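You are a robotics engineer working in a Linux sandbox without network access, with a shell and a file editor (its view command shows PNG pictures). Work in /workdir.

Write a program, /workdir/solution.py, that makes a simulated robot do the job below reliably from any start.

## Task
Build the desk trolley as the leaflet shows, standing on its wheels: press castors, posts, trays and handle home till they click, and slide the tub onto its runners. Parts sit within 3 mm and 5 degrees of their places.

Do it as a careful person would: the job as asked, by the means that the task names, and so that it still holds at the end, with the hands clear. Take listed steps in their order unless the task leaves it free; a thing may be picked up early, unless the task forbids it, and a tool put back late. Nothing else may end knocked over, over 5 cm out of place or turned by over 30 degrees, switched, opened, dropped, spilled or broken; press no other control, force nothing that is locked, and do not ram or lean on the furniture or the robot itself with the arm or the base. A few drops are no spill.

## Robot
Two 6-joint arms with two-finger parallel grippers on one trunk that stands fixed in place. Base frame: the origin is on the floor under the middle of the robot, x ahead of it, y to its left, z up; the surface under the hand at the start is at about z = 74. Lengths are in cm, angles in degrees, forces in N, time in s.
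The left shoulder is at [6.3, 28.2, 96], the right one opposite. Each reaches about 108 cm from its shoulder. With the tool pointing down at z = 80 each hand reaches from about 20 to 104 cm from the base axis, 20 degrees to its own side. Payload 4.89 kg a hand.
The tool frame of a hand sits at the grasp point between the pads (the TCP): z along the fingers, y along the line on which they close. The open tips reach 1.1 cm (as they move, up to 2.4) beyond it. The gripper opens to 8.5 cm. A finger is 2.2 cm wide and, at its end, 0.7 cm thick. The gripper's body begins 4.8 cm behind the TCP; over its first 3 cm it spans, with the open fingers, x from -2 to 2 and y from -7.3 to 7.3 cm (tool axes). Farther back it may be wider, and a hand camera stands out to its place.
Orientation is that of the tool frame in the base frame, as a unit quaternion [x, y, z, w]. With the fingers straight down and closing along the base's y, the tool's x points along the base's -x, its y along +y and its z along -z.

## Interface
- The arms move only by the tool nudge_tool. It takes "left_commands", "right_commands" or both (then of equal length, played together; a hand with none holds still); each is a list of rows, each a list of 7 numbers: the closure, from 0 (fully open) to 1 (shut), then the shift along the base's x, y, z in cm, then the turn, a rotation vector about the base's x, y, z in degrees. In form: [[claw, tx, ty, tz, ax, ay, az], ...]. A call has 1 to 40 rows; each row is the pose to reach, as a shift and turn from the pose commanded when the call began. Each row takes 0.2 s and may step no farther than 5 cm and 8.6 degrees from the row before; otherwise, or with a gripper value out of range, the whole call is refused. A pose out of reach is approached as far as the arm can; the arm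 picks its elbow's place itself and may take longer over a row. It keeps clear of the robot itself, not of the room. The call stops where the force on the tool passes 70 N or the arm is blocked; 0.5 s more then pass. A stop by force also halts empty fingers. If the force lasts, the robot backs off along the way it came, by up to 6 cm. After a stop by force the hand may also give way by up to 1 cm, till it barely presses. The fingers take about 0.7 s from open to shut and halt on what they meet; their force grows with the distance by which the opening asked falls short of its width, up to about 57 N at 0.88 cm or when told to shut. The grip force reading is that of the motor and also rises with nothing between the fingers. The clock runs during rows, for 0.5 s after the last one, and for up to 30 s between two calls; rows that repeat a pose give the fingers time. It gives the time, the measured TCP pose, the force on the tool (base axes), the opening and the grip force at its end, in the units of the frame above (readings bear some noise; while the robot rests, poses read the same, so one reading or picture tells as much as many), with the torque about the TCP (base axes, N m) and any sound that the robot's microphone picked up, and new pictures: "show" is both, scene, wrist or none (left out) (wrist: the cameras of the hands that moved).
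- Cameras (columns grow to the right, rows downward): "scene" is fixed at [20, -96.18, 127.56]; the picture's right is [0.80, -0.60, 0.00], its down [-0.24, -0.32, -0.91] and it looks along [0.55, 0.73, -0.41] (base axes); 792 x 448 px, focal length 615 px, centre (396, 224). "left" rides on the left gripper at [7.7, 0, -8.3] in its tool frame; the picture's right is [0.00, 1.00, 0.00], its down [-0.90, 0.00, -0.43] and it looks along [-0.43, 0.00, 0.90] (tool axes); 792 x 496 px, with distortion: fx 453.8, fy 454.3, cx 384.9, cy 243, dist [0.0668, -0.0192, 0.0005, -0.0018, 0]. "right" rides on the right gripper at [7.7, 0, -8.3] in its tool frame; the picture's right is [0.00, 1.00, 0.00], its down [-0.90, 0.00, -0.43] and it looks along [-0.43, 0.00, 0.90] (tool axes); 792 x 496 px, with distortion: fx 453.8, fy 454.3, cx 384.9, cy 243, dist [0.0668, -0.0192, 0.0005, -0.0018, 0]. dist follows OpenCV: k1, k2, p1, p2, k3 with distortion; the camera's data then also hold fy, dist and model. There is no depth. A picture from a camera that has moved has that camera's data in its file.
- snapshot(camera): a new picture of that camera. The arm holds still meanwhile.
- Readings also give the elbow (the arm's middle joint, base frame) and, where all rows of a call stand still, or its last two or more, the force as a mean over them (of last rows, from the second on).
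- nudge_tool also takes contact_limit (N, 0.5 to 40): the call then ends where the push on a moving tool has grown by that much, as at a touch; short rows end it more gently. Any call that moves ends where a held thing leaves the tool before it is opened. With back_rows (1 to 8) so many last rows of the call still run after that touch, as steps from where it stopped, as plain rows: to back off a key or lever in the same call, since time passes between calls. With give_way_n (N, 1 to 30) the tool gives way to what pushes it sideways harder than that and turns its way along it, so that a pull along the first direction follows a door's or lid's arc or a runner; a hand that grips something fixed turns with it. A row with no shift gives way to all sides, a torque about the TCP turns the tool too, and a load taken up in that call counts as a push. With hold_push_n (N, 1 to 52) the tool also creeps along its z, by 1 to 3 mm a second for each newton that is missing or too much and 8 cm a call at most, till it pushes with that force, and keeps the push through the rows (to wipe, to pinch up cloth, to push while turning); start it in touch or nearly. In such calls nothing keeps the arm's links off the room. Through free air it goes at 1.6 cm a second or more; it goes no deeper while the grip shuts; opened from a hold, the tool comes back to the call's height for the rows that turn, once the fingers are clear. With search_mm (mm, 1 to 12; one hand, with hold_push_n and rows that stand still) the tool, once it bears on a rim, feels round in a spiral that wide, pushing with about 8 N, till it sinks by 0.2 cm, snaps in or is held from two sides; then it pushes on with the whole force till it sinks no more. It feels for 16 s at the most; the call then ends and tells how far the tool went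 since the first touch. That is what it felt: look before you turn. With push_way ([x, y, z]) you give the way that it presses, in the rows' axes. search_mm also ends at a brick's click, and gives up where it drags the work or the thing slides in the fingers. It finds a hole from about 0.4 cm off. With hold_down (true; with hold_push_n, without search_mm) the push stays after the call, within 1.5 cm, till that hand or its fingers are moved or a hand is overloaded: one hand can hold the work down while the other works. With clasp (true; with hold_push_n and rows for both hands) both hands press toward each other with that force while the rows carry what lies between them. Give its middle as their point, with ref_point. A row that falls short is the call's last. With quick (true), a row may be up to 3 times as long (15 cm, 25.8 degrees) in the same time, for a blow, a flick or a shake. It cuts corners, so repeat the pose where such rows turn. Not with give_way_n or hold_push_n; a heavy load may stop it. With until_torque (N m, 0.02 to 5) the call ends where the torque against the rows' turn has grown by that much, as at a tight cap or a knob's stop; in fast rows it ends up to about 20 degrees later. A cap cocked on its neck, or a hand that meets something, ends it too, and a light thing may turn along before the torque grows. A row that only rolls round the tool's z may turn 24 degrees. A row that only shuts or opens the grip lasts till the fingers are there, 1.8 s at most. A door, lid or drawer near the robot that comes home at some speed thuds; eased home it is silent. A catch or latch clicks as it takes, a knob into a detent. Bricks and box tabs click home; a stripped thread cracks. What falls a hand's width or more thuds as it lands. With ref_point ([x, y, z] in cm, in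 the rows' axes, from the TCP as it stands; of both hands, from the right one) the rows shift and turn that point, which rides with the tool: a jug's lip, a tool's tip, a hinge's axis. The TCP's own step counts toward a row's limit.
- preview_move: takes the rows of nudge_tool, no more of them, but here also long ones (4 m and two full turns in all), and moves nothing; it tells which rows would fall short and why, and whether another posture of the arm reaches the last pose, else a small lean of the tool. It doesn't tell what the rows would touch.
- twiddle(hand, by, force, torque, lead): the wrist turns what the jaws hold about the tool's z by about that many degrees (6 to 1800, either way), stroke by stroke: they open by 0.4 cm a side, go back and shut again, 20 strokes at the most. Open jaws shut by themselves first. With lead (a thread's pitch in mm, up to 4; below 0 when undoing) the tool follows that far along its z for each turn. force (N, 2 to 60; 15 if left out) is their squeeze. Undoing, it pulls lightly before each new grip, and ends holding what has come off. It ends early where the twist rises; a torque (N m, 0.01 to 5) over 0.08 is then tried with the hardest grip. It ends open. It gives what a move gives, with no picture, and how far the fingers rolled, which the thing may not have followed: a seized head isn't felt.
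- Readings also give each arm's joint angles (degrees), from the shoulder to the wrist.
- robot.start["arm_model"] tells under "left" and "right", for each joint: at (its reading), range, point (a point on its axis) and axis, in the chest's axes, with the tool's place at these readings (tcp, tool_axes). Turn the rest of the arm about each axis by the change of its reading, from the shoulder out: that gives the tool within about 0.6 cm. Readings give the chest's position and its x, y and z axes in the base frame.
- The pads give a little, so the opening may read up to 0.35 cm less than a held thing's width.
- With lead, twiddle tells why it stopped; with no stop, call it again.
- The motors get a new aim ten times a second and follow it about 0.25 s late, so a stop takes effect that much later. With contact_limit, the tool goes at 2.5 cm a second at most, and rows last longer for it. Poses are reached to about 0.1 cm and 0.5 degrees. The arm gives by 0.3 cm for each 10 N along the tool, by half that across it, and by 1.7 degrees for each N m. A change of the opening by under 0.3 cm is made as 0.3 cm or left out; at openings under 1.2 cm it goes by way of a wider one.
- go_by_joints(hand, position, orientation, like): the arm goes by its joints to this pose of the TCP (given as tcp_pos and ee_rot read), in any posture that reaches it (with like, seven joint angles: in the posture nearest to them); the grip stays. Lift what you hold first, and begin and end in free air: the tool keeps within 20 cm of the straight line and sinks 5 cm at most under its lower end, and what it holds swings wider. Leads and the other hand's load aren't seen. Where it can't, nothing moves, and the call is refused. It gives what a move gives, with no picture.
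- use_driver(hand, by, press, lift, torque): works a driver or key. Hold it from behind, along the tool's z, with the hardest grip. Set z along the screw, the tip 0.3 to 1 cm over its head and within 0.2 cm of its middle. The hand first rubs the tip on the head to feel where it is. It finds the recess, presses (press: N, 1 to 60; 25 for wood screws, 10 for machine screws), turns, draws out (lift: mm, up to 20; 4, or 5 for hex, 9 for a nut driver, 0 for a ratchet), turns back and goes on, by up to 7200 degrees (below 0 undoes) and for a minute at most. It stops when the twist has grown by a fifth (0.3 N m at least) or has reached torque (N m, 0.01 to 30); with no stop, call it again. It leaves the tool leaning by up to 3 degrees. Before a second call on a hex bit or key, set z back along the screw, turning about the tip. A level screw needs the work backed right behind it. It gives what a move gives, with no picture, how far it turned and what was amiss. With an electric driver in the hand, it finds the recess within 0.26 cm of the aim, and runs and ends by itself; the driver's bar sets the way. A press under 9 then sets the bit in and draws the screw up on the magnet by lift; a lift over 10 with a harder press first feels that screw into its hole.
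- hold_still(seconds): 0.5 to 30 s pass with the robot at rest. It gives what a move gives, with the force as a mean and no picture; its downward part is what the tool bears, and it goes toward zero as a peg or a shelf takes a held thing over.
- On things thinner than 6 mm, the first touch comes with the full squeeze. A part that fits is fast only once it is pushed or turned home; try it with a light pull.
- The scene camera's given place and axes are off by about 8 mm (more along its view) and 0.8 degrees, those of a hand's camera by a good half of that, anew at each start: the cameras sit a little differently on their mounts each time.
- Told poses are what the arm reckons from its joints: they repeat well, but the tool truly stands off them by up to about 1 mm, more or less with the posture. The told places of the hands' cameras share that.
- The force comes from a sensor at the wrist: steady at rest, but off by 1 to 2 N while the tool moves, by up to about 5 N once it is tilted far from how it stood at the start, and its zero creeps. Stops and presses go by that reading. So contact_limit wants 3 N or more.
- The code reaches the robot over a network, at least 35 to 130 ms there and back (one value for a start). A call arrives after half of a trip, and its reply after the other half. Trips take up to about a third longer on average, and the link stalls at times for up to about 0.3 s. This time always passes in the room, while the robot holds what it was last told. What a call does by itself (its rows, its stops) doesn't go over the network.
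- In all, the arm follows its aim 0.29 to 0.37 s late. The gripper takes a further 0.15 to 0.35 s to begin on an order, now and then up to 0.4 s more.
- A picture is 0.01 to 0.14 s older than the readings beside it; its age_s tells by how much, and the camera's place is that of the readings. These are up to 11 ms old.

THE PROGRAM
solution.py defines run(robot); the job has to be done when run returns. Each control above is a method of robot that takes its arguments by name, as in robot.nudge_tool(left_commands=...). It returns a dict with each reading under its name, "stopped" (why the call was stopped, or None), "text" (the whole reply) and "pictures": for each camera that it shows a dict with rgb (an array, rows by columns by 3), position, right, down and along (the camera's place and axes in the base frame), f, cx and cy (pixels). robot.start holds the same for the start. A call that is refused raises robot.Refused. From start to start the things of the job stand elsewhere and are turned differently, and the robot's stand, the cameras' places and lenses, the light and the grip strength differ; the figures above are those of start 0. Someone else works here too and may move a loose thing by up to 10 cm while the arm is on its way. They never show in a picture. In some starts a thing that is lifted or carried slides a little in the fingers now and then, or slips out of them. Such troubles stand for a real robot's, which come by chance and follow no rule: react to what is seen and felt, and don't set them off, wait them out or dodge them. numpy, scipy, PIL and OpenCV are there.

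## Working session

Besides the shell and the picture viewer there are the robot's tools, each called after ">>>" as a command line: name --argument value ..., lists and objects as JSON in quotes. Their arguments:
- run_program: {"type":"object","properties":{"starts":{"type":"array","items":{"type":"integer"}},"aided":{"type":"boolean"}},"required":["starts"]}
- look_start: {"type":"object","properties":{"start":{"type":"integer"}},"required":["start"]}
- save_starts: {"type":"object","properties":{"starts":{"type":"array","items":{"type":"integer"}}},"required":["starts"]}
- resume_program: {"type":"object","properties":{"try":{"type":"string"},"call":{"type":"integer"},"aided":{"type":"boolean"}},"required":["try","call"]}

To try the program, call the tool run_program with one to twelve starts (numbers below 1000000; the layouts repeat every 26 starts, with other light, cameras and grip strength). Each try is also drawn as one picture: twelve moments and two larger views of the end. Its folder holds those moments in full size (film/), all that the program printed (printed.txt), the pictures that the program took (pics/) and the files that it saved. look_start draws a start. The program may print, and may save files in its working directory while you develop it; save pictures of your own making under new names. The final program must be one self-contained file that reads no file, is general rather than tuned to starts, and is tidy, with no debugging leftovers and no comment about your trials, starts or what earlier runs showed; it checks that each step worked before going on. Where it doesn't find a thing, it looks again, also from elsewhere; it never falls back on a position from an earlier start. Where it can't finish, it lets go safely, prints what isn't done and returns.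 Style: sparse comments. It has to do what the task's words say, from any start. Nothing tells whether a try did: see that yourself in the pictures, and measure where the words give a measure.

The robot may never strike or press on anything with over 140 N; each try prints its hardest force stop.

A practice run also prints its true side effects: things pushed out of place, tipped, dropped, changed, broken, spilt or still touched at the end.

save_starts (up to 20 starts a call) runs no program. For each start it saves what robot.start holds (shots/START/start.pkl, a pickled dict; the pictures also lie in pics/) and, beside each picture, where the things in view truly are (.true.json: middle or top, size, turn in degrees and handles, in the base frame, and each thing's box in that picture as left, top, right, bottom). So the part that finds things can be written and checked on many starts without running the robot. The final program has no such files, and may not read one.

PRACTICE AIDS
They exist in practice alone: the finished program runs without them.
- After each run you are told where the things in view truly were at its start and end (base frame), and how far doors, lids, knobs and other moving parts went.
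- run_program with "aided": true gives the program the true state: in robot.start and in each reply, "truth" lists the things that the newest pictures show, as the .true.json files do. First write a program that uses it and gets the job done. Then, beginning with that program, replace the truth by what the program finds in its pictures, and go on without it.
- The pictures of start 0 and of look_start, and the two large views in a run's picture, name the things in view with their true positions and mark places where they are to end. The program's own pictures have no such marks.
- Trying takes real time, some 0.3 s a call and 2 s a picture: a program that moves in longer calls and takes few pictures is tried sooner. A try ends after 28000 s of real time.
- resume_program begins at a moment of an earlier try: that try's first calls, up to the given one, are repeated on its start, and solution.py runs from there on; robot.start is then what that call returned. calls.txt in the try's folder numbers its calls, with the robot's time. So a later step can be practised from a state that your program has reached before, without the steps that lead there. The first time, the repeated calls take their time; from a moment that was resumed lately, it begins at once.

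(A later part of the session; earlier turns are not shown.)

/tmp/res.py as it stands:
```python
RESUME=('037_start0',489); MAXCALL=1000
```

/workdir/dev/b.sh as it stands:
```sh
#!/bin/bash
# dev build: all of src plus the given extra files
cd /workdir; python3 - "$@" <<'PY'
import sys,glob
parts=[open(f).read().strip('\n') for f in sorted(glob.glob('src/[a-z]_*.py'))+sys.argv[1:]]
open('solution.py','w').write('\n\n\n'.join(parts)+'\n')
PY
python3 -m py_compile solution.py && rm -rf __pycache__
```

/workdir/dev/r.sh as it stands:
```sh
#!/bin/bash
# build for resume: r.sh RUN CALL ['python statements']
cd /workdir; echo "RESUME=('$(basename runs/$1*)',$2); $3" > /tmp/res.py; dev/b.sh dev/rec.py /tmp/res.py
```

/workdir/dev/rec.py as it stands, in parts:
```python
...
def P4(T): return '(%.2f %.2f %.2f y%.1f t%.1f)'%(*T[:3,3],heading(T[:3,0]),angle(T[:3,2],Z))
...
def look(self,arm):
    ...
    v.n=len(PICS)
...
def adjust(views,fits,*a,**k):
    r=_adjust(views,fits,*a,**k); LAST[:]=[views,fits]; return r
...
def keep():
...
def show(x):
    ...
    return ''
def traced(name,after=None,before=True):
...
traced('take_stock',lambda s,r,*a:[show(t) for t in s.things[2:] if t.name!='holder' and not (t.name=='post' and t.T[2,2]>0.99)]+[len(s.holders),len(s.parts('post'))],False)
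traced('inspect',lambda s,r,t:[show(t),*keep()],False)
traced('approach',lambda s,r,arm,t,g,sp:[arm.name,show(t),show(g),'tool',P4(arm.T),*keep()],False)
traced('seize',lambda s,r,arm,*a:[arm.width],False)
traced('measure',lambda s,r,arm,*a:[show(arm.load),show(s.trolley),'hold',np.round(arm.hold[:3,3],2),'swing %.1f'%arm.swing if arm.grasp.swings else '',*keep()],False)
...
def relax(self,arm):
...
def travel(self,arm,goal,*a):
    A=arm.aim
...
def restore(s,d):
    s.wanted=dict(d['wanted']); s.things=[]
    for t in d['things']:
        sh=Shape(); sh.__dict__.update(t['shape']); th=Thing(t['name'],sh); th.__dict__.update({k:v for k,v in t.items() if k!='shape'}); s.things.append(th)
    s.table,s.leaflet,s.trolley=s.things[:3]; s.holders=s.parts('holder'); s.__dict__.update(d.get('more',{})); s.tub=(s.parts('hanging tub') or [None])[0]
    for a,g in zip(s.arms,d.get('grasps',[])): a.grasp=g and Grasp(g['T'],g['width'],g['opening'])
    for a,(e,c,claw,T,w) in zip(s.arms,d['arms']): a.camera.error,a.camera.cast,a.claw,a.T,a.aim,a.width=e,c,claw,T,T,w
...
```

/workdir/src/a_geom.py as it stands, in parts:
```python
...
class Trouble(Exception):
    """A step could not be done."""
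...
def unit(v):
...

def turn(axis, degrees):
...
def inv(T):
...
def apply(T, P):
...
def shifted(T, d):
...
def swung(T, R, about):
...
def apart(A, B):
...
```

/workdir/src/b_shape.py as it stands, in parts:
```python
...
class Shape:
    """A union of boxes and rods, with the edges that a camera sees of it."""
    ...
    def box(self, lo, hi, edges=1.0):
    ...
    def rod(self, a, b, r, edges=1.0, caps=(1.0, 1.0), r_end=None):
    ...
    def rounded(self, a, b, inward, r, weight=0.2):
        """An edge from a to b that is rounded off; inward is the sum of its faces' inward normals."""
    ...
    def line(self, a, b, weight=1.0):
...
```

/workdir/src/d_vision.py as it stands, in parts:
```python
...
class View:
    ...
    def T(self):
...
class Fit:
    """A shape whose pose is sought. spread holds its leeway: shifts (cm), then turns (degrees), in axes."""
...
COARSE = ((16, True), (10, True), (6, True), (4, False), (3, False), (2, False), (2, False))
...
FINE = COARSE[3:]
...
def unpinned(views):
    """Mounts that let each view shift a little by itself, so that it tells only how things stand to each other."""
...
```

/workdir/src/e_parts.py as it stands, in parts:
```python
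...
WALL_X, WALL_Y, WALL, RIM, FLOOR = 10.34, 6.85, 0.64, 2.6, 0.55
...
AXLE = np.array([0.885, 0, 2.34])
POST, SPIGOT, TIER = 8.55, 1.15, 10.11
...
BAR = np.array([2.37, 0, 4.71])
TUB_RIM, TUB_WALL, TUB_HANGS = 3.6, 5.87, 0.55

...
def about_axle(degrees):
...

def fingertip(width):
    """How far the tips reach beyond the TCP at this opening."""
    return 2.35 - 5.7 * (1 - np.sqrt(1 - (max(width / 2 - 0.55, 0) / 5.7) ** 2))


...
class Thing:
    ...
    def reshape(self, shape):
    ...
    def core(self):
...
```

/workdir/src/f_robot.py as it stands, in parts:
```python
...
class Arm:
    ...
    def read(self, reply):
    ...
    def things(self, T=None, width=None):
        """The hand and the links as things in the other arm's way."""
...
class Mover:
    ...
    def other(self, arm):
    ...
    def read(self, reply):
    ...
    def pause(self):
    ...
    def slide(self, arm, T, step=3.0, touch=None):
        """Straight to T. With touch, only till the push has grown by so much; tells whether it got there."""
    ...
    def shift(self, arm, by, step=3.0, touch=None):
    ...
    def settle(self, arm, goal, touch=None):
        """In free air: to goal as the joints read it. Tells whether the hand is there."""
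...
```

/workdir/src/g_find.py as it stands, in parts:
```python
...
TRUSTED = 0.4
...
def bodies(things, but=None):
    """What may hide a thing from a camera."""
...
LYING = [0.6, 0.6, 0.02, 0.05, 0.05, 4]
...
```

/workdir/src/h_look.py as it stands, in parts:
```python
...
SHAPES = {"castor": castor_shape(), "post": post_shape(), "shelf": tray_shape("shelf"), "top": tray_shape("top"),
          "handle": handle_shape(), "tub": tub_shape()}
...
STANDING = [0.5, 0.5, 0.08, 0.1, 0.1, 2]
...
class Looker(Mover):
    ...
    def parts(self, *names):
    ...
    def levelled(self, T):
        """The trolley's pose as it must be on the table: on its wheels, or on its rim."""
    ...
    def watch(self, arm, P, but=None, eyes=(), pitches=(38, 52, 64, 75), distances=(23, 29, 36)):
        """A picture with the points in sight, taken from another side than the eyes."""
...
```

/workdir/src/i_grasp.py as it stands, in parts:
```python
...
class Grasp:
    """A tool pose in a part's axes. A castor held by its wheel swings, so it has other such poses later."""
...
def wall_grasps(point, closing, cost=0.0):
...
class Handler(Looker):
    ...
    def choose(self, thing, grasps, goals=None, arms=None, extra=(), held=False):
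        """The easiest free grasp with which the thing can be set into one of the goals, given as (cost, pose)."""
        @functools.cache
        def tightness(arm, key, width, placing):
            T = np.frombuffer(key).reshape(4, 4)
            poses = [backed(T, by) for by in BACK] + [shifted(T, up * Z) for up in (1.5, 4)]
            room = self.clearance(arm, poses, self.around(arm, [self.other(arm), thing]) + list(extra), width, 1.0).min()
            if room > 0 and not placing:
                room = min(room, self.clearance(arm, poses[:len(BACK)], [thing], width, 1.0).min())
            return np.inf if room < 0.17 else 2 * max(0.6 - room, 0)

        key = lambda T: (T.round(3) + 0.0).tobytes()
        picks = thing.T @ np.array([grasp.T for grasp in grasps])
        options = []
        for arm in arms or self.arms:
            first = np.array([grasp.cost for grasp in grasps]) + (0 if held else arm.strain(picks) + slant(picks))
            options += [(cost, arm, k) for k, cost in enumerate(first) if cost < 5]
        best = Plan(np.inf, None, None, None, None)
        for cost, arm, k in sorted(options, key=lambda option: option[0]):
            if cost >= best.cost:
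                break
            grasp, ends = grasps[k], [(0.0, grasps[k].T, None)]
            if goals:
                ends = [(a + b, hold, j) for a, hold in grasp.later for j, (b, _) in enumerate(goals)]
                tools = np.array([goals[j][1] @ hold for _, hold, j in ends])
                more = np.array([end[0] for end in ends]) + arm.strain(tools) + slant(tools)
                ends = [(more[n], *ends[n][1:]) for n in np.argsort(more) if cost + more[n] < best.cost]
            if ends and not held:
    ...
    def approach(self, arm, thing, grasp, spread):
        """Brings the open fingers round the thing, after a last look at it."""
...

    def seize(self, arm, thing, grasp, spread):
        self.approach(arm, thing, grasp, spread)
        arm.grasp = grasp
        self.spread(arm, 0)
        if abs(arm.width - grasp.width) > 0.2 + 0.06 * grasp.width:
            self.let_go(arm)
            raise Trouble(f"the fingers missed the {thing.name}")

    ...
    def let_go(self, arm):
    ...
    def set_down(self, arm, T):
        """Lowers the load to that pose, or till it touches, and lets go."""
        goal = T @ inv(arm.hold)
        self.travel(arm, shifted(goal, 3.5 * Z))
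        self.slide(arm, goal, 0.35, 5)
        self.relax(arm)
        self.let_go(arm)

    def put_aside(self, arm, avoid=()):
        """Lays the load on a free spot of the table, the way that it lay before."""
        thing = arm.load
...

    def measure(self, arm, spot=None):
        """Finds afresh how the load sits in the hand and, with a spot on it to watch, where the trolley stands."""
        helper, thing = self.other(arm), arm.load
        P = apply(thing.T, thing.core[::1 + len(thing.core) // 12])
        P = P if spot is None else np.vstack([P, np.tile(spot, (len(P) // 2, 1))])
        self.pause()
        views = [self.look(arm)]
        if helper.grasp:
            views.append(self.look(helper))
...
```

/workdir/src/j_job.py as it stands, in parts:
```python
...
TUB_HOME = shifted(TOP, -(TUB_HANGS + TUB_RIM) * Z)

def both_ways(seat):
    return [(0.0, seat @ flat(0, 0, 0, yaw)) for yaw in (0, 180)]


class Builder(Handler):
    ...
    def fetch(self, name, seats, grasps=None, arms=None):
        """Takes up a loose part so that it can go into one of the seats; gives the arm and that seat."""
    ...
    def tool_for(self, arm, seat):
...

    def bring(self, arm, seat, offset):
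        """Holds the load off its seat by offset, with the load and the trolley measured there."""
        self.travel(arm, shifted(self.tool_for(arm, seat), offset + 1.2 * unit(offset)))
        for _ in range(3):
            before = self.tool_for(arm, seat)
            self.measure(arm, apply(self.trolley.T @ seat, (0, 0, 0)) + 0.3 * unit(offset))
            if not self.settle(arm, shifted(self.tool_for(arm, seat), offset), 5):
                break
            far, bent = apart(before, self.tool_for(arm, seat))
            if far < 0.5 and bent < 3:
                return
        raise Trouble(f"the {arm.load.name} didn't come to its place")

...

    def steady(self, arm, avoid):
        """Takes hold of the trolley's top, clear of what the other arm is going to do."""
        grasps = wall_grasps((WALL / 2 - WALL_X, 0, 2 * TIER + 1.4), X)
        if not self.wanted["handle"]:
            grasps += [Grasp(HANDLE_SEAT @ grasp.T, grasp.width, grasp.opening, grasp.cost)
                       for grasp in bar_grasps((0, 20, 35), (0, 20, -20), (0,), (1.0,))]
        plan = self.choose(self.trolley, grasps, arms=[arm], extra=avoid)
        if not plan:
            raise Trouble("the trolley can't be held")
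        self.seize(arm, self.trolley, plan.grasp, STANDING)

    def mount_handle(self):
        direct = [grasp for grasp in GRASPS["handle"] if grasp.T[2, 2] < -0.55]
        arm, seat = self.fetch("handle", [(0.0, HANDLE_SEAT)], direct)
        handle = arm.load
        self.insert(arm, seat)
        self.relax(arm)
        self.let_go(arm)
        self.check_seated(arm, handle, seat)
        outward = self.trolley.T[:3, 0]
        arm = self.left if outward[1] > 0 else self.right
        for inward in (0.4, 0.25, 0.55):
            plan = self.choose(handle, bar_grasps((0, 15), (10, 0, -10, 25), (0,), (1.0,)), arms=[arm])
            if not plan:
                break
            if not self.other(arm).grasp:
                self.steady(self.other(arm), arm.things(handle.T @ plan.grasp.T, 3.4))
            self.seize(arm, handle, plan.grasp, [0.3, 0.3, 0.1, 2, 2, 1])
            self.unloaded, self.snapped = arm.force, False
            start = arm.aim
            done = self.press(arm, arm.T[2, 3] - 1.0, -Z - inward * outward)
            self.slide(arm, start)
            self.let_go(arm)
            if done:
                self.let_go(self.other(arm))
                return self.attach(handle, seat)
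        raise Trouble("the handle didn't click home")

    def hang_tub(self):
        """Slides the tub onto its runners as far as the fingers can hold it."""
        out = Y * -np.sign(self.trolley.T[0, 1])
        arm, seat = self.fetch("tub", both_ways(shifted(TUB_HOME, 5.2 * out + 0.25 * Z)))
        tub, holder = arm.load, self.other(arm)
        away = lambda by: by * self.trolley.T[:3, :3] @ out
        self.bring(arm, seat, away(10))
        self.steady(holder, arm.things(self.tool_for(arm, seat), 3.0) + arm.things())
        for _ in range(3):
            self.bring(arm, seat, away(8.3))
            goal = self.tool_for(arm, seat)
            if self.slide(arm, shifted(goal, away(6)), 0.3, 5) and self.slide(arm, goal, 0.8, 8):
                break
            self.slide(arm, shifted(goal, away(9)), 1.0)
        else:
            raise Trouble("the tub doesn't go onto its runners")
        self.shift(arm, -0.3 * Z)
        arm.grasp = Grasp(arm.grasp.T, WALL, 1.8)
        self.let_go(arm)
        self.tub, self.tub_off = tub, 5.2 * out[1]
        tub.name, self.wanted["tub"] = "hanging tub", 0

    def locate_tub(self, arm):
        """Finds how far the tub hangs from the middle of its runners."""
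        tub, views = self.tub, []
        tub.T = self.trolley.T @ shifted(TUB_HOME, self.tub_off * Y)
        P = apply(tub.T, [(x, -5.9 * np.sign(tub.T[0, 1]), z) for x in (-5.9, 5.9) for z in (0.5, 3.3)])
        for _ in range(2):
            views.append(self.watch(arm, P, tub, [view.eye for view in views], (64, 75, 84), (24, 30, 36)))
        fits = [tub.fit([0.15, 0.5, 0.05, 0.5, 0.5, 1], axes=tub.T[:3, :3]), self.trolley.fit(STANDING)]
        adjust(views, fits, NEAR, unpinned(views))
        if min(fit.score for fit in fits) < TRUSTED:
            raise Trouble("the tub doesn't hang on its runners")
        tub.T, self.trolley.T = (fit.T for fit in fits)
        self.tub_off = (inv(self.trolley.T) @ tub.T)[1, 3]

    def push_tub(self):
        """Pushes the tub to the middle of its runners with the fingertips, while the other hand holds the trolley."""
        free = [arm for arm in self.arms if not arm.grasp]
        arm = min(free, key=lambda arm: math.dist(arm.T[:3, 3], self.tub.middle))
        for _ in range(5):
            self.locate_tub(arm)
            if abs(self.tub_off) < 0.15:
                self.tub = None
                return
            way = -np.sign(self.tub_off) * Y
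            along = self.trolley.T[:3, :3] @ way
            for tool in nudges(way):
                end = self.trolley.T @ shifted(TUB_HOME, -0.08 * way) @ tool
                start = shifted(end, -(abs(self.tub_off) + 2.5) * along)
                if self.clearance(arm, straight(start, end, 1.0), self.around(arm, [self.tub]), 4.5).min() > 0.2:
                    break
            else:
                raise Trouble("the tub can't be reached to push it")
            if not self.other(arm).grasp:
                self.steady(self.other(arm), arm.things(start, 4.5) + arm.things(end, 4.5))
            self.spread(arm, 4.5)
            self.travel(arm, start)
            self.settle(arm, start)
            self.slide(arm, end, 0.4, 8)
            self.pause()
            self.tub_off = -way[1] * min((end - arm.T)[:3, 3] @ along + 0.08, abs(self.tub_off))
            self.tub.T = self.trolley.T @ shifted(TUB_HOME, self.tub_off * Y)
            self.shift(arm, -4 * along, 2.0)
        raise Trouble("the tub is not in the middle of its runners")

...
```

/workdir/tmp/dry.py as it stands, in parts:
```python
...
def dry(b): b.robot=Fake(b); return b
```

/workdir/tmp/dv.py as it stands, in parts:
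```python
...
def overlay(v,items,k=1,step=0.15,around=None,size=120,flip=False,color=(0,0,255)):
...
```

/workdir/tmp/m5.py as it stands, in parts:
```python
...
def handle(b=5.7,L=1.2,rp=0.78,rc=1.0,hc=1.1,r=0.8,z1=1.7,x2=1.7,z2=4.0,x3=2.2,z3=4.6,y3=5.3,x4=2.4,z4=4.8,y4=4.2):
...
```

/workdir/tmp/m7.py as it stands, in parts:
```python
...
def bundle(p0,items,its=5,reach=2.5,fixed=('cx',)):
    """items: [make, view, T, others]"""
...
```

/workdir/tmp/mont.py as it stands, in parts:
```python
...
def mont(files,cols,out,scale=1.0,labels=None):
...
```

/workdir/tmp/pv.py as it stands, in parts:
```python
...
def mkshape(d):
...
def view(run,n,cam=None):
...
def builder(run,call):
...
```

```bash
cd /workdir
python3 - <<'EOF'
import re
p='src/e_parts.py'; s=open(p).read()
a=s.index('@functools.cache\ndef tub_shape'); b=s.index('def fingertip')
s=s[:a]+'''@functools.cache
def tub_shape():
    """From the middle of its underside; the flanges toward +-x ride on the runners."""
    s, under = Shape().box((-5.55, -5.5, 0.03), (5.55, 5.5, 0.65), 0), TUB_RIM - 0.17
    for k in (-1, 1):
        s.box((k * 6.61, -6.2, under), (k * 5.68, 6.2, TUB_RIM), 0).box((-6.61, k * 6.2, under), (6.61, k * 5.63, TUB_RIM), 0)
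        s.box((k * 5.83, -4.8, 0.3), (k * 5.6, 4.8, under), 0).box((-4.85, k * 5.78, 0.3), (4.85, k * 5.55, under), 0)
        for x, y, z in ((6.61, 6.2, TUB_RIM), (6.61, 6.2, under), (5.68, 5.63, TUB_RIM)):
            s.line((k * x, -y, z), (k * x, y, z)).line((-x, k * y, z), (x, k * y, z))
        s.rounded(k * 5.85 * X - 4.8 * Y, k * 5.85 * X + 4.8 * Y, Z - k * X, 0.3, 0)
        s.rounded(k * 5.8 * Y - 4.8 * X, k * 5.8 * Y + 4.8 * X, Z - k * Y, 0.3, 0)
        for corner in ((4.85 * k, -4.8, 0), (4.85 * k, 4.8, 0)):
            s.rod(corner + 0.3 * Z, corner + 3 * Z, 1.0, caps=(0, 0))
            s.box(corner - 1.05 * np.sign(corner), corner + 0.68 * np.sign(corner) + 3.05 * Z, 0)
    return s


'''+s[b:]
open(p,'w').write(s)

p='src/i_grasp.py'; s=open(p).read()
s=s.replace('''    def seize(self, arm, thing, grasp, spread):
        self.approach(arm, thing, grasp, spread)
        arm.grasp = grasp
''','''    def seize(self, arm, thing, grasp, spread):
        self.approach(arm, thing, grasp, spread)
        self.close(arm, thing, grasp)

    def close(self, arm, thing, grasp):
        arm.grasp = grasp
''')
s=s.replace('''        self.relax(arm)
        self.let_go(arm)

    def put_aside''','''        self.relax(arm)
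        arm.load.T = T
        self.let_go(arm)

    def put_aside''')
a=s.index('    def measure(')
s=s[:a]+'''    def measure(self, arm, spots=(), helps=1):
        """Finds afresh how the load sits in the hand and, with spots on it to watch, where the trolley stands."""
        helper, thing = self.other(arm), arm.load
        P = apply(thing.T, thing.core[::1 + len(thing.core) // 12])
        P = np.vstack([P, *itertools.islice(itertools.cycle(spots), len(P) // 2)])
        self.pause()
        views = [self.look(arm)]
        if helps == 1:
            views.append(self.watch(helper, P, thing, [views[0].eye]))
        for _ in range(helps if helps > 1 else 0):
            views.append(self.watch(helper, P, thing, [view.eye for view in views[1:]], (64, 75, 84)))
        swings = arm.grasp.swings
        if swings:
            thing.T = thing.T @ about_axle(arm.swing)
        pivot = AXLE if swings else apply(inv(arm.hold), 1.2 * Z)
        fits = [thing.fit([0.3, 0.06, 0.3, 2.5, 8 if swings else 4, 1.5], axes=arm.T[:3, :3], pivot=pivot)]
        if len(spots):
            self.trolley.T = self.levelled(self.trolley.T)
            fits.append(self.trolley.fit(STANDING))
        others = bodies([other for other in self.things if other not in (thing, self.trolley)[:len(fits)]])
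        adjust(views, fits, COARSE, unpinned(views[1:]), others)
        if min(fit.score for fit in fits) < TRUSTED:
            raise Trouble(f"the {thing.name} or the trolley is not where it was")
        for body, fit in zip((thing, self.trolley), fits):
            body.T = fit.T
        if swings:
            arm.swing = np.degrees(np.arctan2(-thing.T[2, 0], thing.T[2, 2]))
            thing.T = thing.T @ about_axle(-arm.swing)
        arm.hold = inv(arm.T) @ thing.T
'''
open(p,'w').write(s)

p='src/j_job.py'; s=open(p).read()
s=s.replace('''    def bring(self, arm, seat, offset):
        """Holds the load off its seat by offset, with the load and the trolley measured there."""
        self.travel(arm, shifted(self.tool_for(arm, seat), offset + 1.2 * unit(offset)))
        for _ in range(3):
            before = self.tool_for(arm, seat)
            self.measure(arm, apply(self.trolley.T @ seat, (0, 0, 0)) + 0.3 * unit(offset))
''','''    def bring(self, arm, seat, offset, spots=(0.3 * Z,)):
        """Holds the load off its seat by offset, with the load and the trolley measured there."""
        self.travel(arm, shifted(self.tool_for(arm, seat), offset + 1.2 * unit(offset)))
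        for _ in range(3):
            before = self.tool_for(arm, seat)
            self.measure(arm, apply(self.trolley.T, seat[:3, 3] + spots * np.sign(self.trolley.T[2, 2])),
                         1 if arm.load.name in ("castor", "post") else 2)
''')
a=s.index('    def steady('); b=s.index('    def mount_handle')
s=s[:a]+'''    def steady(self, arm, grasps, avoid):
        """Takes hold of the trolley's top, clear of what the other arm is going to do; follows how that shifts it."""
        plan = self.choose(self.trolley, grasps, arms=[arm], extra=avoid)
        if not plan:
            raise Trouble("the trolley can't be held")
        seen = lambda: adjust([self.look(arm)], [self.trolley.fit(LYING)], FINE, others=bodies(self.things, self.trolley)).T
        measured = self.trolley.T
        self.approach(arm, self.trolley, plan.grasp, STANDING)
        self.trolley.T = before = seen()
        self.close(arm, self.trolley, plan.grasp)
        self.trolley.T = seen() @ inv(before) @ (measured if apart(measured, before)[0] < 0.6 else before)

'''+s[b:]
s=s.replace("self.steady(self.other(arm), arm.things(handle.T @ plan.grasp.T, 3.4))","self.steady(self.other(arm), END_GRASPS, arm.things(handle.T @ plan.grasp.T, 3.4))")
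s=s.replace("self.steady(self.other(arm), arm.things(start, 4.5) + arm.things(end, 4.5))","self.steady(self.other(arm), side_grasps(way), arm.things(start, 4.5) + arm.things(end, 4.5))")
a=s.index('    def hang_tub('); b=s.index('    def locate_tub')
s=s[:a]+'''    def hang_tub(self):
        """Slides the tub onto its runners as far as the fingers can hold it."""
        out = Y * -np.sign(self.trolley.T[0, 1])
        arm, seat = self.fetch("tub", both_ways(shifted(TUB_HOME, 5.2 * out + 0.18 * Z)))
        tub, holder = arm.load, self.other(arm)
        grip = arm.T[:3, 3] + 1.2 * arm.T[:3, 2]
        arm.hold = inv(arm.T) @ swung(tub.T, turn(np.cross(Z, tub.middle - grip), TUB_SAG), grip)
        self.measure(arm, helps=0)
        away = lambda by: by * self.trolley.T[:3, :3] @ out
        mouth = [x * X + 2 * out + z * Z for x in (-9, 9) for z in (-5, 5)]
        for _ in range(4):
            self.bring(arm, seat, away(9.5), np.array(mouth))
            self.steady(holder, side_grasps(-out), arm.things(self.tool_for(arm, seat), 3.0) + arm.things())
            goal = self.tool_for(arm, seat)
            self.settle(arm, shifted(goal, away(8.3)), 5)
            if self.slide(arm, shifted(goal, away(6)), 0.25, 4) and self.slide(arm, goal, 0.8, 8):
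                break
            self.slide(arm, shifted(goal, away(9.5)), 1.0)
            self.let_go(holder)
        else:
            raise Trouble("the tub doesn't go onto its runners")
        self.shift(arm, -0.3 * Z)
        arm.grasp = Grasp(arm.grasp.T, WALL, 1.8)
        self.let_go(arm)
        self.tub, self.tub_off = tub, 5.2 * out[1]
        tub.name, self.wanted["tub"] = "hanging tub", 0

'''+s[b:]
s=s.replace('''def both_ways(seat):''','''END_GRASPS = wall_grasps((WALL / 2 - WALL_X, 0, 2 * TIER + 1.4), X)


def side_grasps(side):
    return [grasp for x in (0, 2.5, -2.5, 5, -5)
            for grasp in wall_grasps((x, side[1] * (WALL_Y - WALL / 2), 2 * TIER + 1.4), Y, abs(x) / 25)] + END_GRASPS


def both_ways(seat):''').replace("* Z)\n\n\nEND_GRASPS","* Z)\nEND_GRASPS")
open(p,'w').write(s)
p='src/e_parts.py'; s=open(p).read()
s=s.replace("TUB_RIM, TUB_WALL, TUB_HANGS = 3.6, 5.87, 0.55","TUB_RIM, TUB_WALL, TUB_HANGS, TUB_SAG = 3.6, 5.87, 0.55, 3.0")
open(p,'w').write(s)
EOF
grep -n "spots" src/j_job.py | head; sed -n 1,25p src/j_job.py
```

```text
58:    def bring(self, arm, seat, offset, spots=(0.3 * Z,)):
63:            self.measure(arm, apply(self.trolley.T, seat[:3, 3] + spots * np.sign(self.trolley.T[2, 2])),
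# ---------------------------------------------------------------- the job

HARDEST = 52
DEPTH = 1.1
TOP = pose(None, 2 * TIER * Z)
HANDLE_SEAT = shifted(TOP, (CORNERS[0, 0], 0, RIM))
TUB_HOME = shifted(TOP, -(TUB_HANGS + TUB_RIM) * Z)
END_GRASPS = wall_grasps((WALL / 2 - WALL_X, 0, 2 * TIER + 1.4), X)


def side_grasps(side):
    return [grasp for x in (0, 2.5, -2.5, 5, -5)
            for grasp in wall_grasps((x, side[1] * (WALL_Y - WALL / 2), 2 * TIER + 1.4), Y, abs(x) / 25)] + END_GRASPS


def both_ways(seat):
    return [(0.0, seat @ flat(0, 0, 0, yaw)) for yaw in (0, 180)]


class Builder(Handler):
    """Puts the trolley together. A seat is a part's pose in the trolley's axes, once it is home."""

    def __init__(self, robot):
        super().__init__(robot)
        self.tub, self.tub_off = None, 0.0
```

```bash
cd /workdir && python3 - <<'EOF'
p='src/j_job.py'; s=open(p).read()
s=s.replace('''            self.measure(arm, apply(self.trolley.T, seat[:3, 3] + spots * np.sign(self.trolley.T[2, 2])),
                         1 if arm.load.name in ("castor", "post") else 2)
''','''            self.measure(arm, (self.trolley.T @ seat)[:3, 3] + spots, 1 if arm.load.name in ("castor", "post") else 2)
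''')
s=s.replace("mouth = [x * X + 2 * out + z * Z for x in (-9, 9) for z in (-5, 5)]","mouth = [x * self.trolley.T[:3, 0] + away(2) + z * Z for x in (-9, 9) for z in (-5, 5)]")
s=s.replace("np.array(mouth)","mouth").replace("5.2 * out + 0.18 * Z","5.2 * out + 0.25 * Z")
s=s.replace("out + 0.25 * Z)))\n","out + 0.25 * Z)))\n")
open(p,'w').write(s)
EOF
cd tmp && cat > d2.py <<'EOF'
from dry import *
b=dry(builder('041',774))
def step(f,*a):
    t=time.process_time(); c=b.robot.calls
    f(*a); print(f.__name__,b.robot.calls-c,'calls %.1fs'%(time.process_time()-t),P4(b.trolley.T))
for t in b.parts('tub'): t.reshape(tub_shape())
step(b.hang_tub); print([(a.name,P4(a.T)) for a in b.arms]); step(b.push_tub); step(b.withdraw)
EOF
python3 d2.py; cd ..; python3 - <<'EOF'
p='dev/rec.py'; s=open(p).read()
s=s.replace("s.things.append(th)\n","s.things.append(th)\n        if th.name in SHAPES: th.reshape(SHAPES[th.name])\n")
s=s.replace("traced('seize',","traced('close',")
s=s.replace("traced('inspect'","traced('steady',lambda s,r,*a:[show(s.trolley),*keep()],False)\ntraced('inspect'")
open(p,'w').write(s)
EOF
dev/r.sh 041 774 'MAXCALL=900'
```

```text
hang_tub 29 calls 4.0s (68.77 -6.75 79.08 y96.2 t0.0)
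[('left', '(75.24 -5.86 102.80 y-83.8 t175.0)'), ('right', '(57.47 -8.74 105.96 y96.5 t174.1)')]
push_tub 10 calls 0.3s (68.77 -6.75 79.08 y96.2 t0.0)
withdraw 6 calls 0.1s (68.77 -6.75 79.08 y96.2 t0.0)
```

>>> resume_program --try "041_start0" --call 774

```text
start 0: the program ran to its end; ended at 1466 s after 104 calls; force stops 0; side effects: none; picture: runs/042_start0/film.png
truly, at the start (base frame, cm): desk trolley base middle [81.5, -11.5, 75.3], turned -90.0 degrees; small hanging tub middle [68.2, -46.8, 75.8], turned -91.0 degrees; small castor middle [65.5, -22.8, 74.7], turned -5.0 degrees; small castor middle [68.9, -17.8, 74.7], turned -5.0 degrees; small castor middle [84.4, -33.4, 74.7], turned 143.0 degrees; small castor middle [63.6, -16.3, 74.7], turned -46.0 degrees; short post middle [64.3, 33.3, 79.5], turned -92.0 degrees; short post middle [64.1, 28.3, 79.5], turned -92.0 degrees; short post middle [63.9, 23.3, 79.5], turned -92.0 degrees; short post middle [63.7, 18.3, 79.5], turned -92.0 degrees; desk trolley shelf middle [92.6, 27.0, 75.3], turned -26.0 degrees; desk trolley top middle [93.9, -50.8, 75.8], turned 162.0 degrees; small push handle middle [74.6, 7.1, 78.3], turned -94.0 degrees; short post middle [69.7, 33.1, 79.5], turned -92.0 degrees; short post middle [69.5, 28.1, 79.5], turned -92.0 degrees; short post middle [69.3, 23.1, 79.5], turned -92.0 degrees
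truly, at the end (base frame, cm): desk trolley base middle [68.9, -6.8, 80.4], turned 96.0 degrees; small hanging tub middle [68.8, -6.7, 97.0], turned 97.0 degrees; small castor middle [64.3, -16.6, 78.2], turned -129.0 degrees; small castor middle [62.2, 1.7, 78.2], turned 148.0 degrees; short post middle [62.2, 1.7, 95.5], turned -103.0 degrees; short post middle [64.3, -16.6, 95.5], turned -133.0 degrees; desk trolley shelf middle [68.9, -6.8, 90.5], turned -83.0 degrees; desk trolley top middle [68.9, -6.8, 100.1], turned 96.0 degrees; small push handle middle [67.8, 3.5, 104.4], turned 96.0 degrees; short post middle [75.6, -15.3, 95.5], turned -11.0 degrees; short post middle [62.2, 1.7, 85.4], turned -12.0 degrees; short post middle [75.6, -15.3, 85.4], turned -26.0 degrees; short post middle [64.3, -16.6, 85.4], turned -147.0 degrees; castor block middle [69.5, -32.0, 74.8], turned -90.0 degrees; post block middle [66.7, 25.6, 74.9], turned -92.0 degrees; small castor hood middle [65.0, -16.5, 76.2], turned to 225.8 degrees (shut 0.0, open 360.0)
truly, parts that move: small castor hood turns from 0 (shut) to 360 (open) degrees: 27 at the start, -187.9 to 236.6 on the way, 225.8 at the end; small castor hood turns from 0 (shut) to 360 (open) degrees: 28.4 at the start, 27.6 to 29.5 on the way, 29.5 at the end; small castor hood turns from 0 (shut) to 360 (open) degrees: 227.7 at the start, 227.7 to 227.7 on the way, 227.7 at the end; small castor wheel turns from 0 (shut) to 360 (open) degrees: -90.7 at the start, -147.7 to -1.7 on the way, -1.7 at the end; small castor hood turns from 0 (shut) to 360 (open) degrees: -187.7 at the start, -187.8 to -187.7 on the way, -187.8 at the end; small castor hood turns from 0 (shut) to 360 (open) degrees: 227.5 at the start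, 225.8 to 227.5 on the way, 225.8 at the end; small castor hood turns from 0 (shut) to 360 (open) degrees: 27.5 at the start, 27.5 to 27.5 on the way, 27.5 at the end; small castor hood turns from 0 (shut) to 360 (open) degrees: -18 at the start, -18 to -18 on the way, -18 at the end
the tub can't be reached to push it; looking again
The trolley is built.
```

```bash
cd /workdir && cut -c1-220 runs/042_start0/log.txt; ls runs/042_start0 runs/042_start0/film
```

```text
[774 p0 1s] == step 17
[774 p0 1s] hang_tub
[780 p1 4s]    approach -> right tub(68.19 -46.73 74.07 y89.4 t0.2) G(w0.6 o3.0 c0.45) tool (74.03 -46.62 78.93 y-90.2 t175.3) pics [0] scores [0.72]
[782 p1 4s]    close -> 0.67
[785 p2 4s]    measure -> tub(68.34 -46.71 77.84 y89.7 t3.7) base(68.77 -6.75 79.07 y96.2 t0.0) hold [-0.26  5.69  5.08]  pics [1] scores [0.68]
[796 p5 6s]    measure -> tub(52.89 -8.41 95.17 y-83.4 t0.5) base(68.77 -6.76 79.10 y96.5 t0.1) hold [-0.27  5.58  5.25]  pics [2, 3, 4] scores [0.65, 0.64]
[799 p5 6s] steady left  
[807 p6 7s]    approach -> left base(68.89 -6.88 79.21 y96.1 t0.1) G(w0.6 o3.0 c0.29) tool (75.39 -6.02 102.95 y-83.7 t175.4) pics [5] scores [0.75]
[810 p7 7s]    close -> 0.65
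[811 p8 7s]    steady -> base(68.84 -6.71 79.10 y96.4 t0.1) pics [7] scores [0.71]
[819 p8 7s] == step 18
[819 p8 7s] push_tub
[823 p10 8s]    locate_tub -> (0.09 5.13 -0.03 y-0.3 t0.4) base(68.79 -6.80 79.13 y96.5 t0.1) pics [8, 9] scores [0.6, 0.57]
[835 p12 9s]    locate_tub -> (0.08 -0.17 -0.06 y0.3 t0.2) base(68.74 -6.86 79.17 y96.4 t0.1) pics [10, 11] scores [0.56, 0.64]
[835 p12 9s] !! push_tub the tub can't be reached to push it pics [10, 11] scores [0.56, 0.64]
[835 p12 9s] recover
[871 p24 14s]    take_stock -> base(68.84 -6.82 79.13 y96.4 t0.1) hanging tub(68.93 -6.77 95.19 y96.7 t0.2) 3 0
[871 p24 14s] push_tub
[877 p26 15s]    locate_tub -> (0.13 0.12 0.06 y-0.7 t0.6) base(68.80 -6.92 79.10 y96.8 t0.1) pics [24, 25] scores [0.59, 0.55]
[878 p26 15s] end
runs/042_start0:
calls.txt
film
film.png
log.txt
pics
pics.pkl
printed.txt
solution.py
states.pkl

runs/042_start0/film:
00_818s.png
01_863s.png
02_908s.png
03_956s.png
04_1008s.png
05_1063s.png
06_1180s.png
07_1242s.png
08_1309s.png
09_1378s.png
10_1454s.png
11_1466s.png
```

View /workdir/runs/042_start0/film.png

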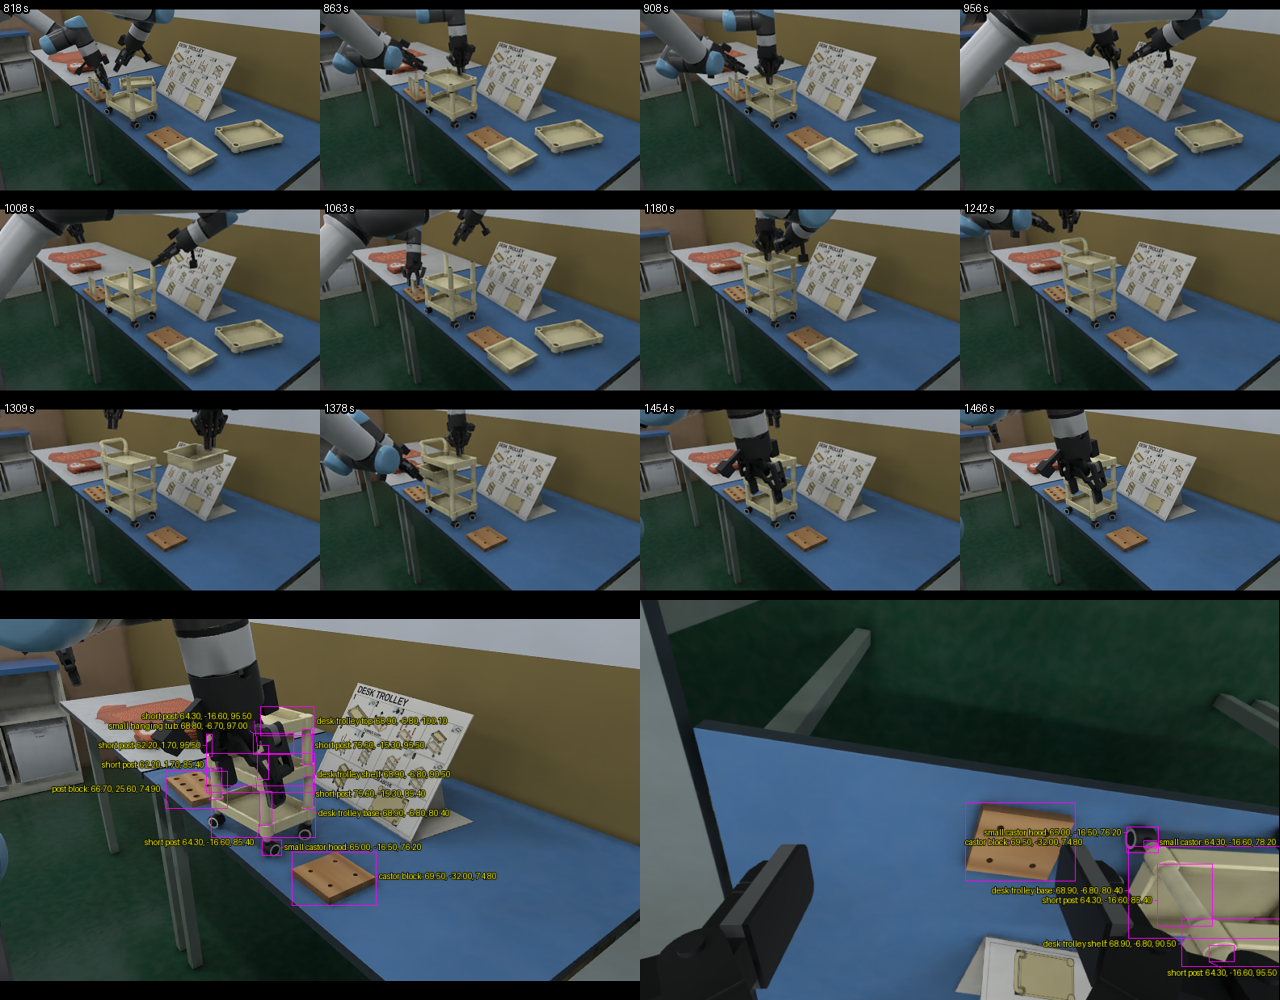

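```bash
cd /workdir && python3 tmp/pv.py 042 3 4 10 11 24 25 -c 2
```

```text
(no output)
```

View /workdir/tmp/a.png

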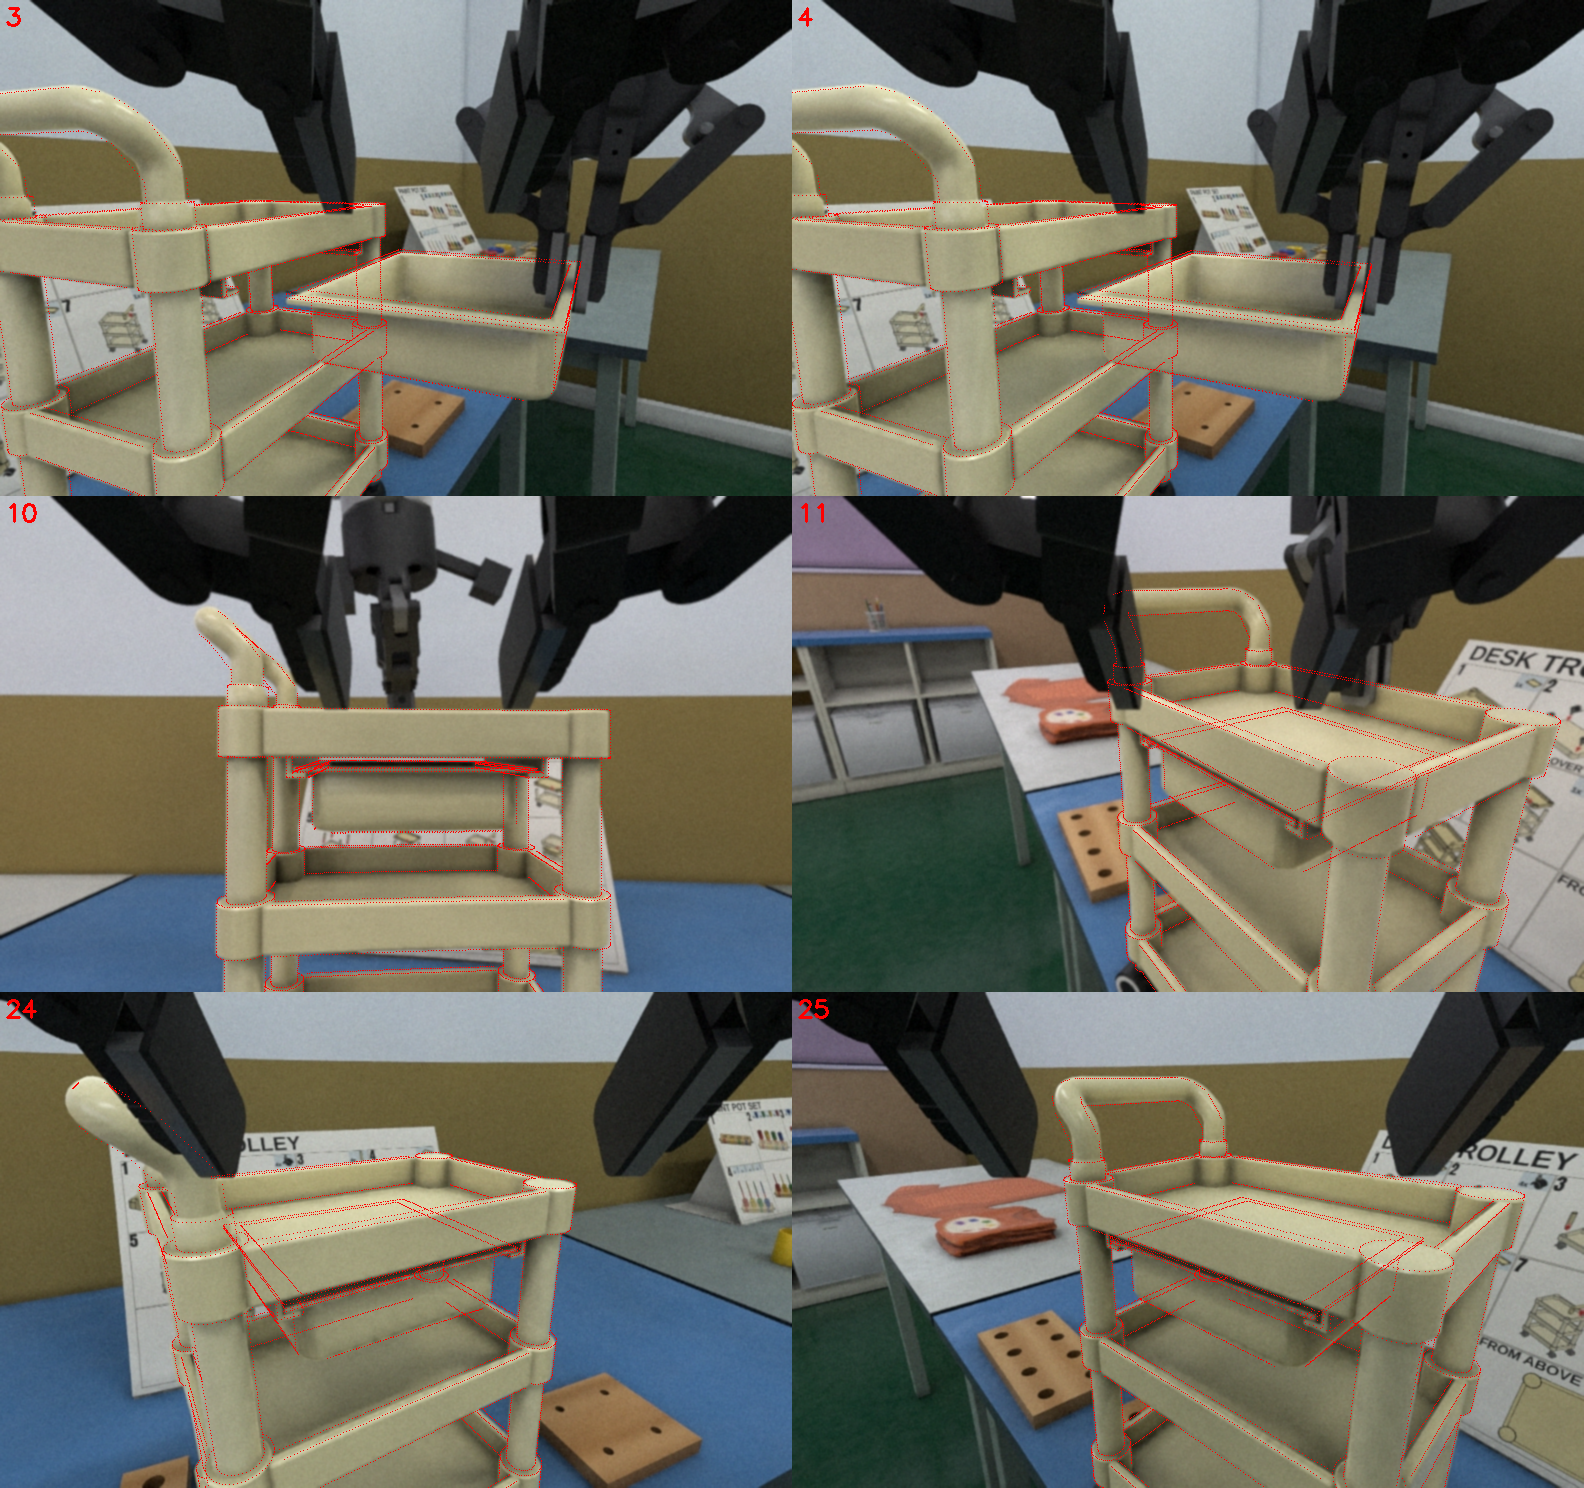

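```bash
cd /workdir/tmp && cat > m9.py <<'EOF'
from m7 import *
def tub(fx=6.61,fy=6.2,top=3.6,th=0.17,ix=5.68,iy=5.63,bx=5.85,by=5.8,rc=1.0,rb=0.3,bot=0.0,**k):
    s,under=Shape().box((rb-bx,rb-by,bot+.03),(bx-rb,by-rb,bot+2*rb+.05),0),top-th
    for k in (-1,1):
        s.box((k*fx,-fy,top-th),(k*ix,fy,top),0).box((-fx,k*fy,top-th),(fx,k*iy,top),0)
        s.box((k*(bx-.02),rc-by,bot+rb),(k*5.6,by-rc,top-th),0).box((rc-bx,k*(by-.02),bot+rb),(bx-rc,k*5.55,top-th),0)
        for x,y,z in ((fx,fy,top),(fx,fy,top-th),(ix,iy,top)):
            s.line((k*x,-y,z),(k*x,y,z)).line((-x,k*y,z),(x,k*y,z))
        s.tubes.append((np.array((k*(bx-rb),rc-by,bot+rb)),np.array((k*(bx-rb),by-rc,bot+rb)),rb,rb,1))
        s.tubes.append((np.array((rc-bx,k*(by-rb),bot+rb)),np.array((bx-rc,k*(by-rb),bot+rb)),rb,rb,1))
        for j in (-1,1):
            c=np.array((k*(bx-rc),j*(by-rc),0)); s.rod(c+rb*Z,c+3*Z,rc,caps=(0,0)); s.rods[-1]=s.rods[-1][:2]+(rc-.03,)
            s.box(c-1.05*rc*np.sign(c),c+.65*rc*np.sign(c)+3.05*Z,0)
    return s
items=[]
for n in (0,1,2,3,8,9,10,11,24,25):
    v=view('042',n); fs=[(mkshape(s),T) for s,T,_ in v.d['fits'][-2:]]
    f=[Fit(s,T,[.2,.2,.2,1,1,1]) for s,T in fs]; adjust([v],f,FINE); print(n,[round(k.score,2) for k in f],P4(inv(f[-1].T@TUB_HOME)@f[0].T))
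    items.append([tub,v,f[0].T,[(k.shape,k.T) for k in f[1:]]])
p=bundle(dict(fx=6.61,fy=6.2,th=.17,ix=5.68,iy=5.63,bx=5.85,by=5.8,rc=1.0,rb=.3,bot=0.),items,6,fixed=('fx',))
sh=tub(**p)
mont([overlay(i[1],[(sh,i[2])],3,0.1,apply(i[2],2*Z),260,flip=True) for i in (items[3],items[4],items[5],items[6])],2,'/workdir/tmp/a.png',1)
EOF
python3 m9.py
```

```text
0 [np.float64(0.72)] (0.00 -0.00 -16.07 y-0.0 t0.0)
1 [np.float64(0.7)] (0.00 0.00 -16.07 y-0.0 t0.0)
2 [np.float64(0.78), np.float64(0.69)] (0.20 16.01 0.10 y180.0 t0.9)
3 [np.float64(0.63), np.float64(0.64)] (0.17 16.02 -0.02 y-179.4 t0.9)
8 [np.float64(0.66), np.float64(0.57)] (0.30 5.00 0.01 y0.1 t0.9)
9 [np.float64(0.63), np.float64(0.64)] (0.07 5.09 -0.03 y-0.4 t0.9)
10 [np.float64(0.66), np.float64(0.66)] (0.10 -0.20 -0.01 y0.6 t0.3)
11 [np.float64(0.32), np.float64(0.66)] (0.10 -0.15 -0.04 y0.2 t0.3)
24 [np.float64(0.77), np.float64(0.5)] (0.13 0.13 0.13 y0.1 t1.2)
25 [np.float64(0.71), np.float64(0.54)] (0.18 0.04 0.08 y-0.3 t0.8)
rms 0.421 fx=6.610 fy=6.209 th=0.183 ix=5.684 iy=5.643 bx=5.852 by=5.800 rc=1.018 rb=0.339 bot=0.003
rms 0.415 fx=6.610 fy=6.215 th=0.194 ix=5.687 iy=5.653 bx=5.861 by=5.803 rc=1.036 rb=0.381 bot=-0.003
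rms 0.392 fx=6.610 fy=6.220 th=0.203 ix=5.692 iy=5.663 bx=5.868 by=5.809 rc=1.043 rb=0.402 bot=-0.007
rms 0.384 fx=6.610 fy=6.224 th=0.209 ix=5.695 iy=5.671 bx=5.875 by=5.815 rc=1.050 rb=0.418 bot=-0.011
rms 0.381 fx=6.610 fy=6.227 th=0.215 ix=5.697 iy=5.677 bx=5.882 by=5.820 rc=1.063 rb=0.423 bot=-0.014
rms 0.376 fx=6.610 fy=6.229 th=0.218 ix=5.699 iy=5.681 bx=5.889 by=5.823 rc=1.077 rb=0.422 bot=-0.015
```

```bash
cd /workdir/tmp && sed -i 's/p=bundle(dict(fx=6.61,fy=6.2,th=.17,ix=5.68,iy=5.63,bx=5.85,by=5.8,rc=1.0,rb=.3,bot=0.),items,6/p=bundle(dict(fx=6.61,fy=6.23,th=.22,ix=5.7,iy=5.69,bx=5.91,by=5.85,rc=1.12,rb=.42,bot=-0.01),items,12/' m9.py && python3 m9.py | tail -4
```

```text
rms 0.359 fx=6.610 fy=6.199 th=0.244 ix=5.686 iy=5.695 bx=5.931 by=5.818 rc=1.117 rb=0.399 bot=-0.033
rms 0.355 fx=6.610 fy=6.199 th=0.245 ix=5.686 iy=5.696 bx=5.934 by=5.819 rc=1.122 rb=0.392 bot=-0.032
rms 0.359 fx=6.610 fy=6.199 th=0.244 ix=5.686 iy=5.696 bx=5.936 by=5.820 rc=1.125 rb=0.381 bot=-0.028
rms 0.353 fx=6.610 fy=6.199 th=0.245 ix=5.686 iy=5.696 bx=5.939 by=5.821 rc=1.129 rb=0.375 bot=-0.026
```

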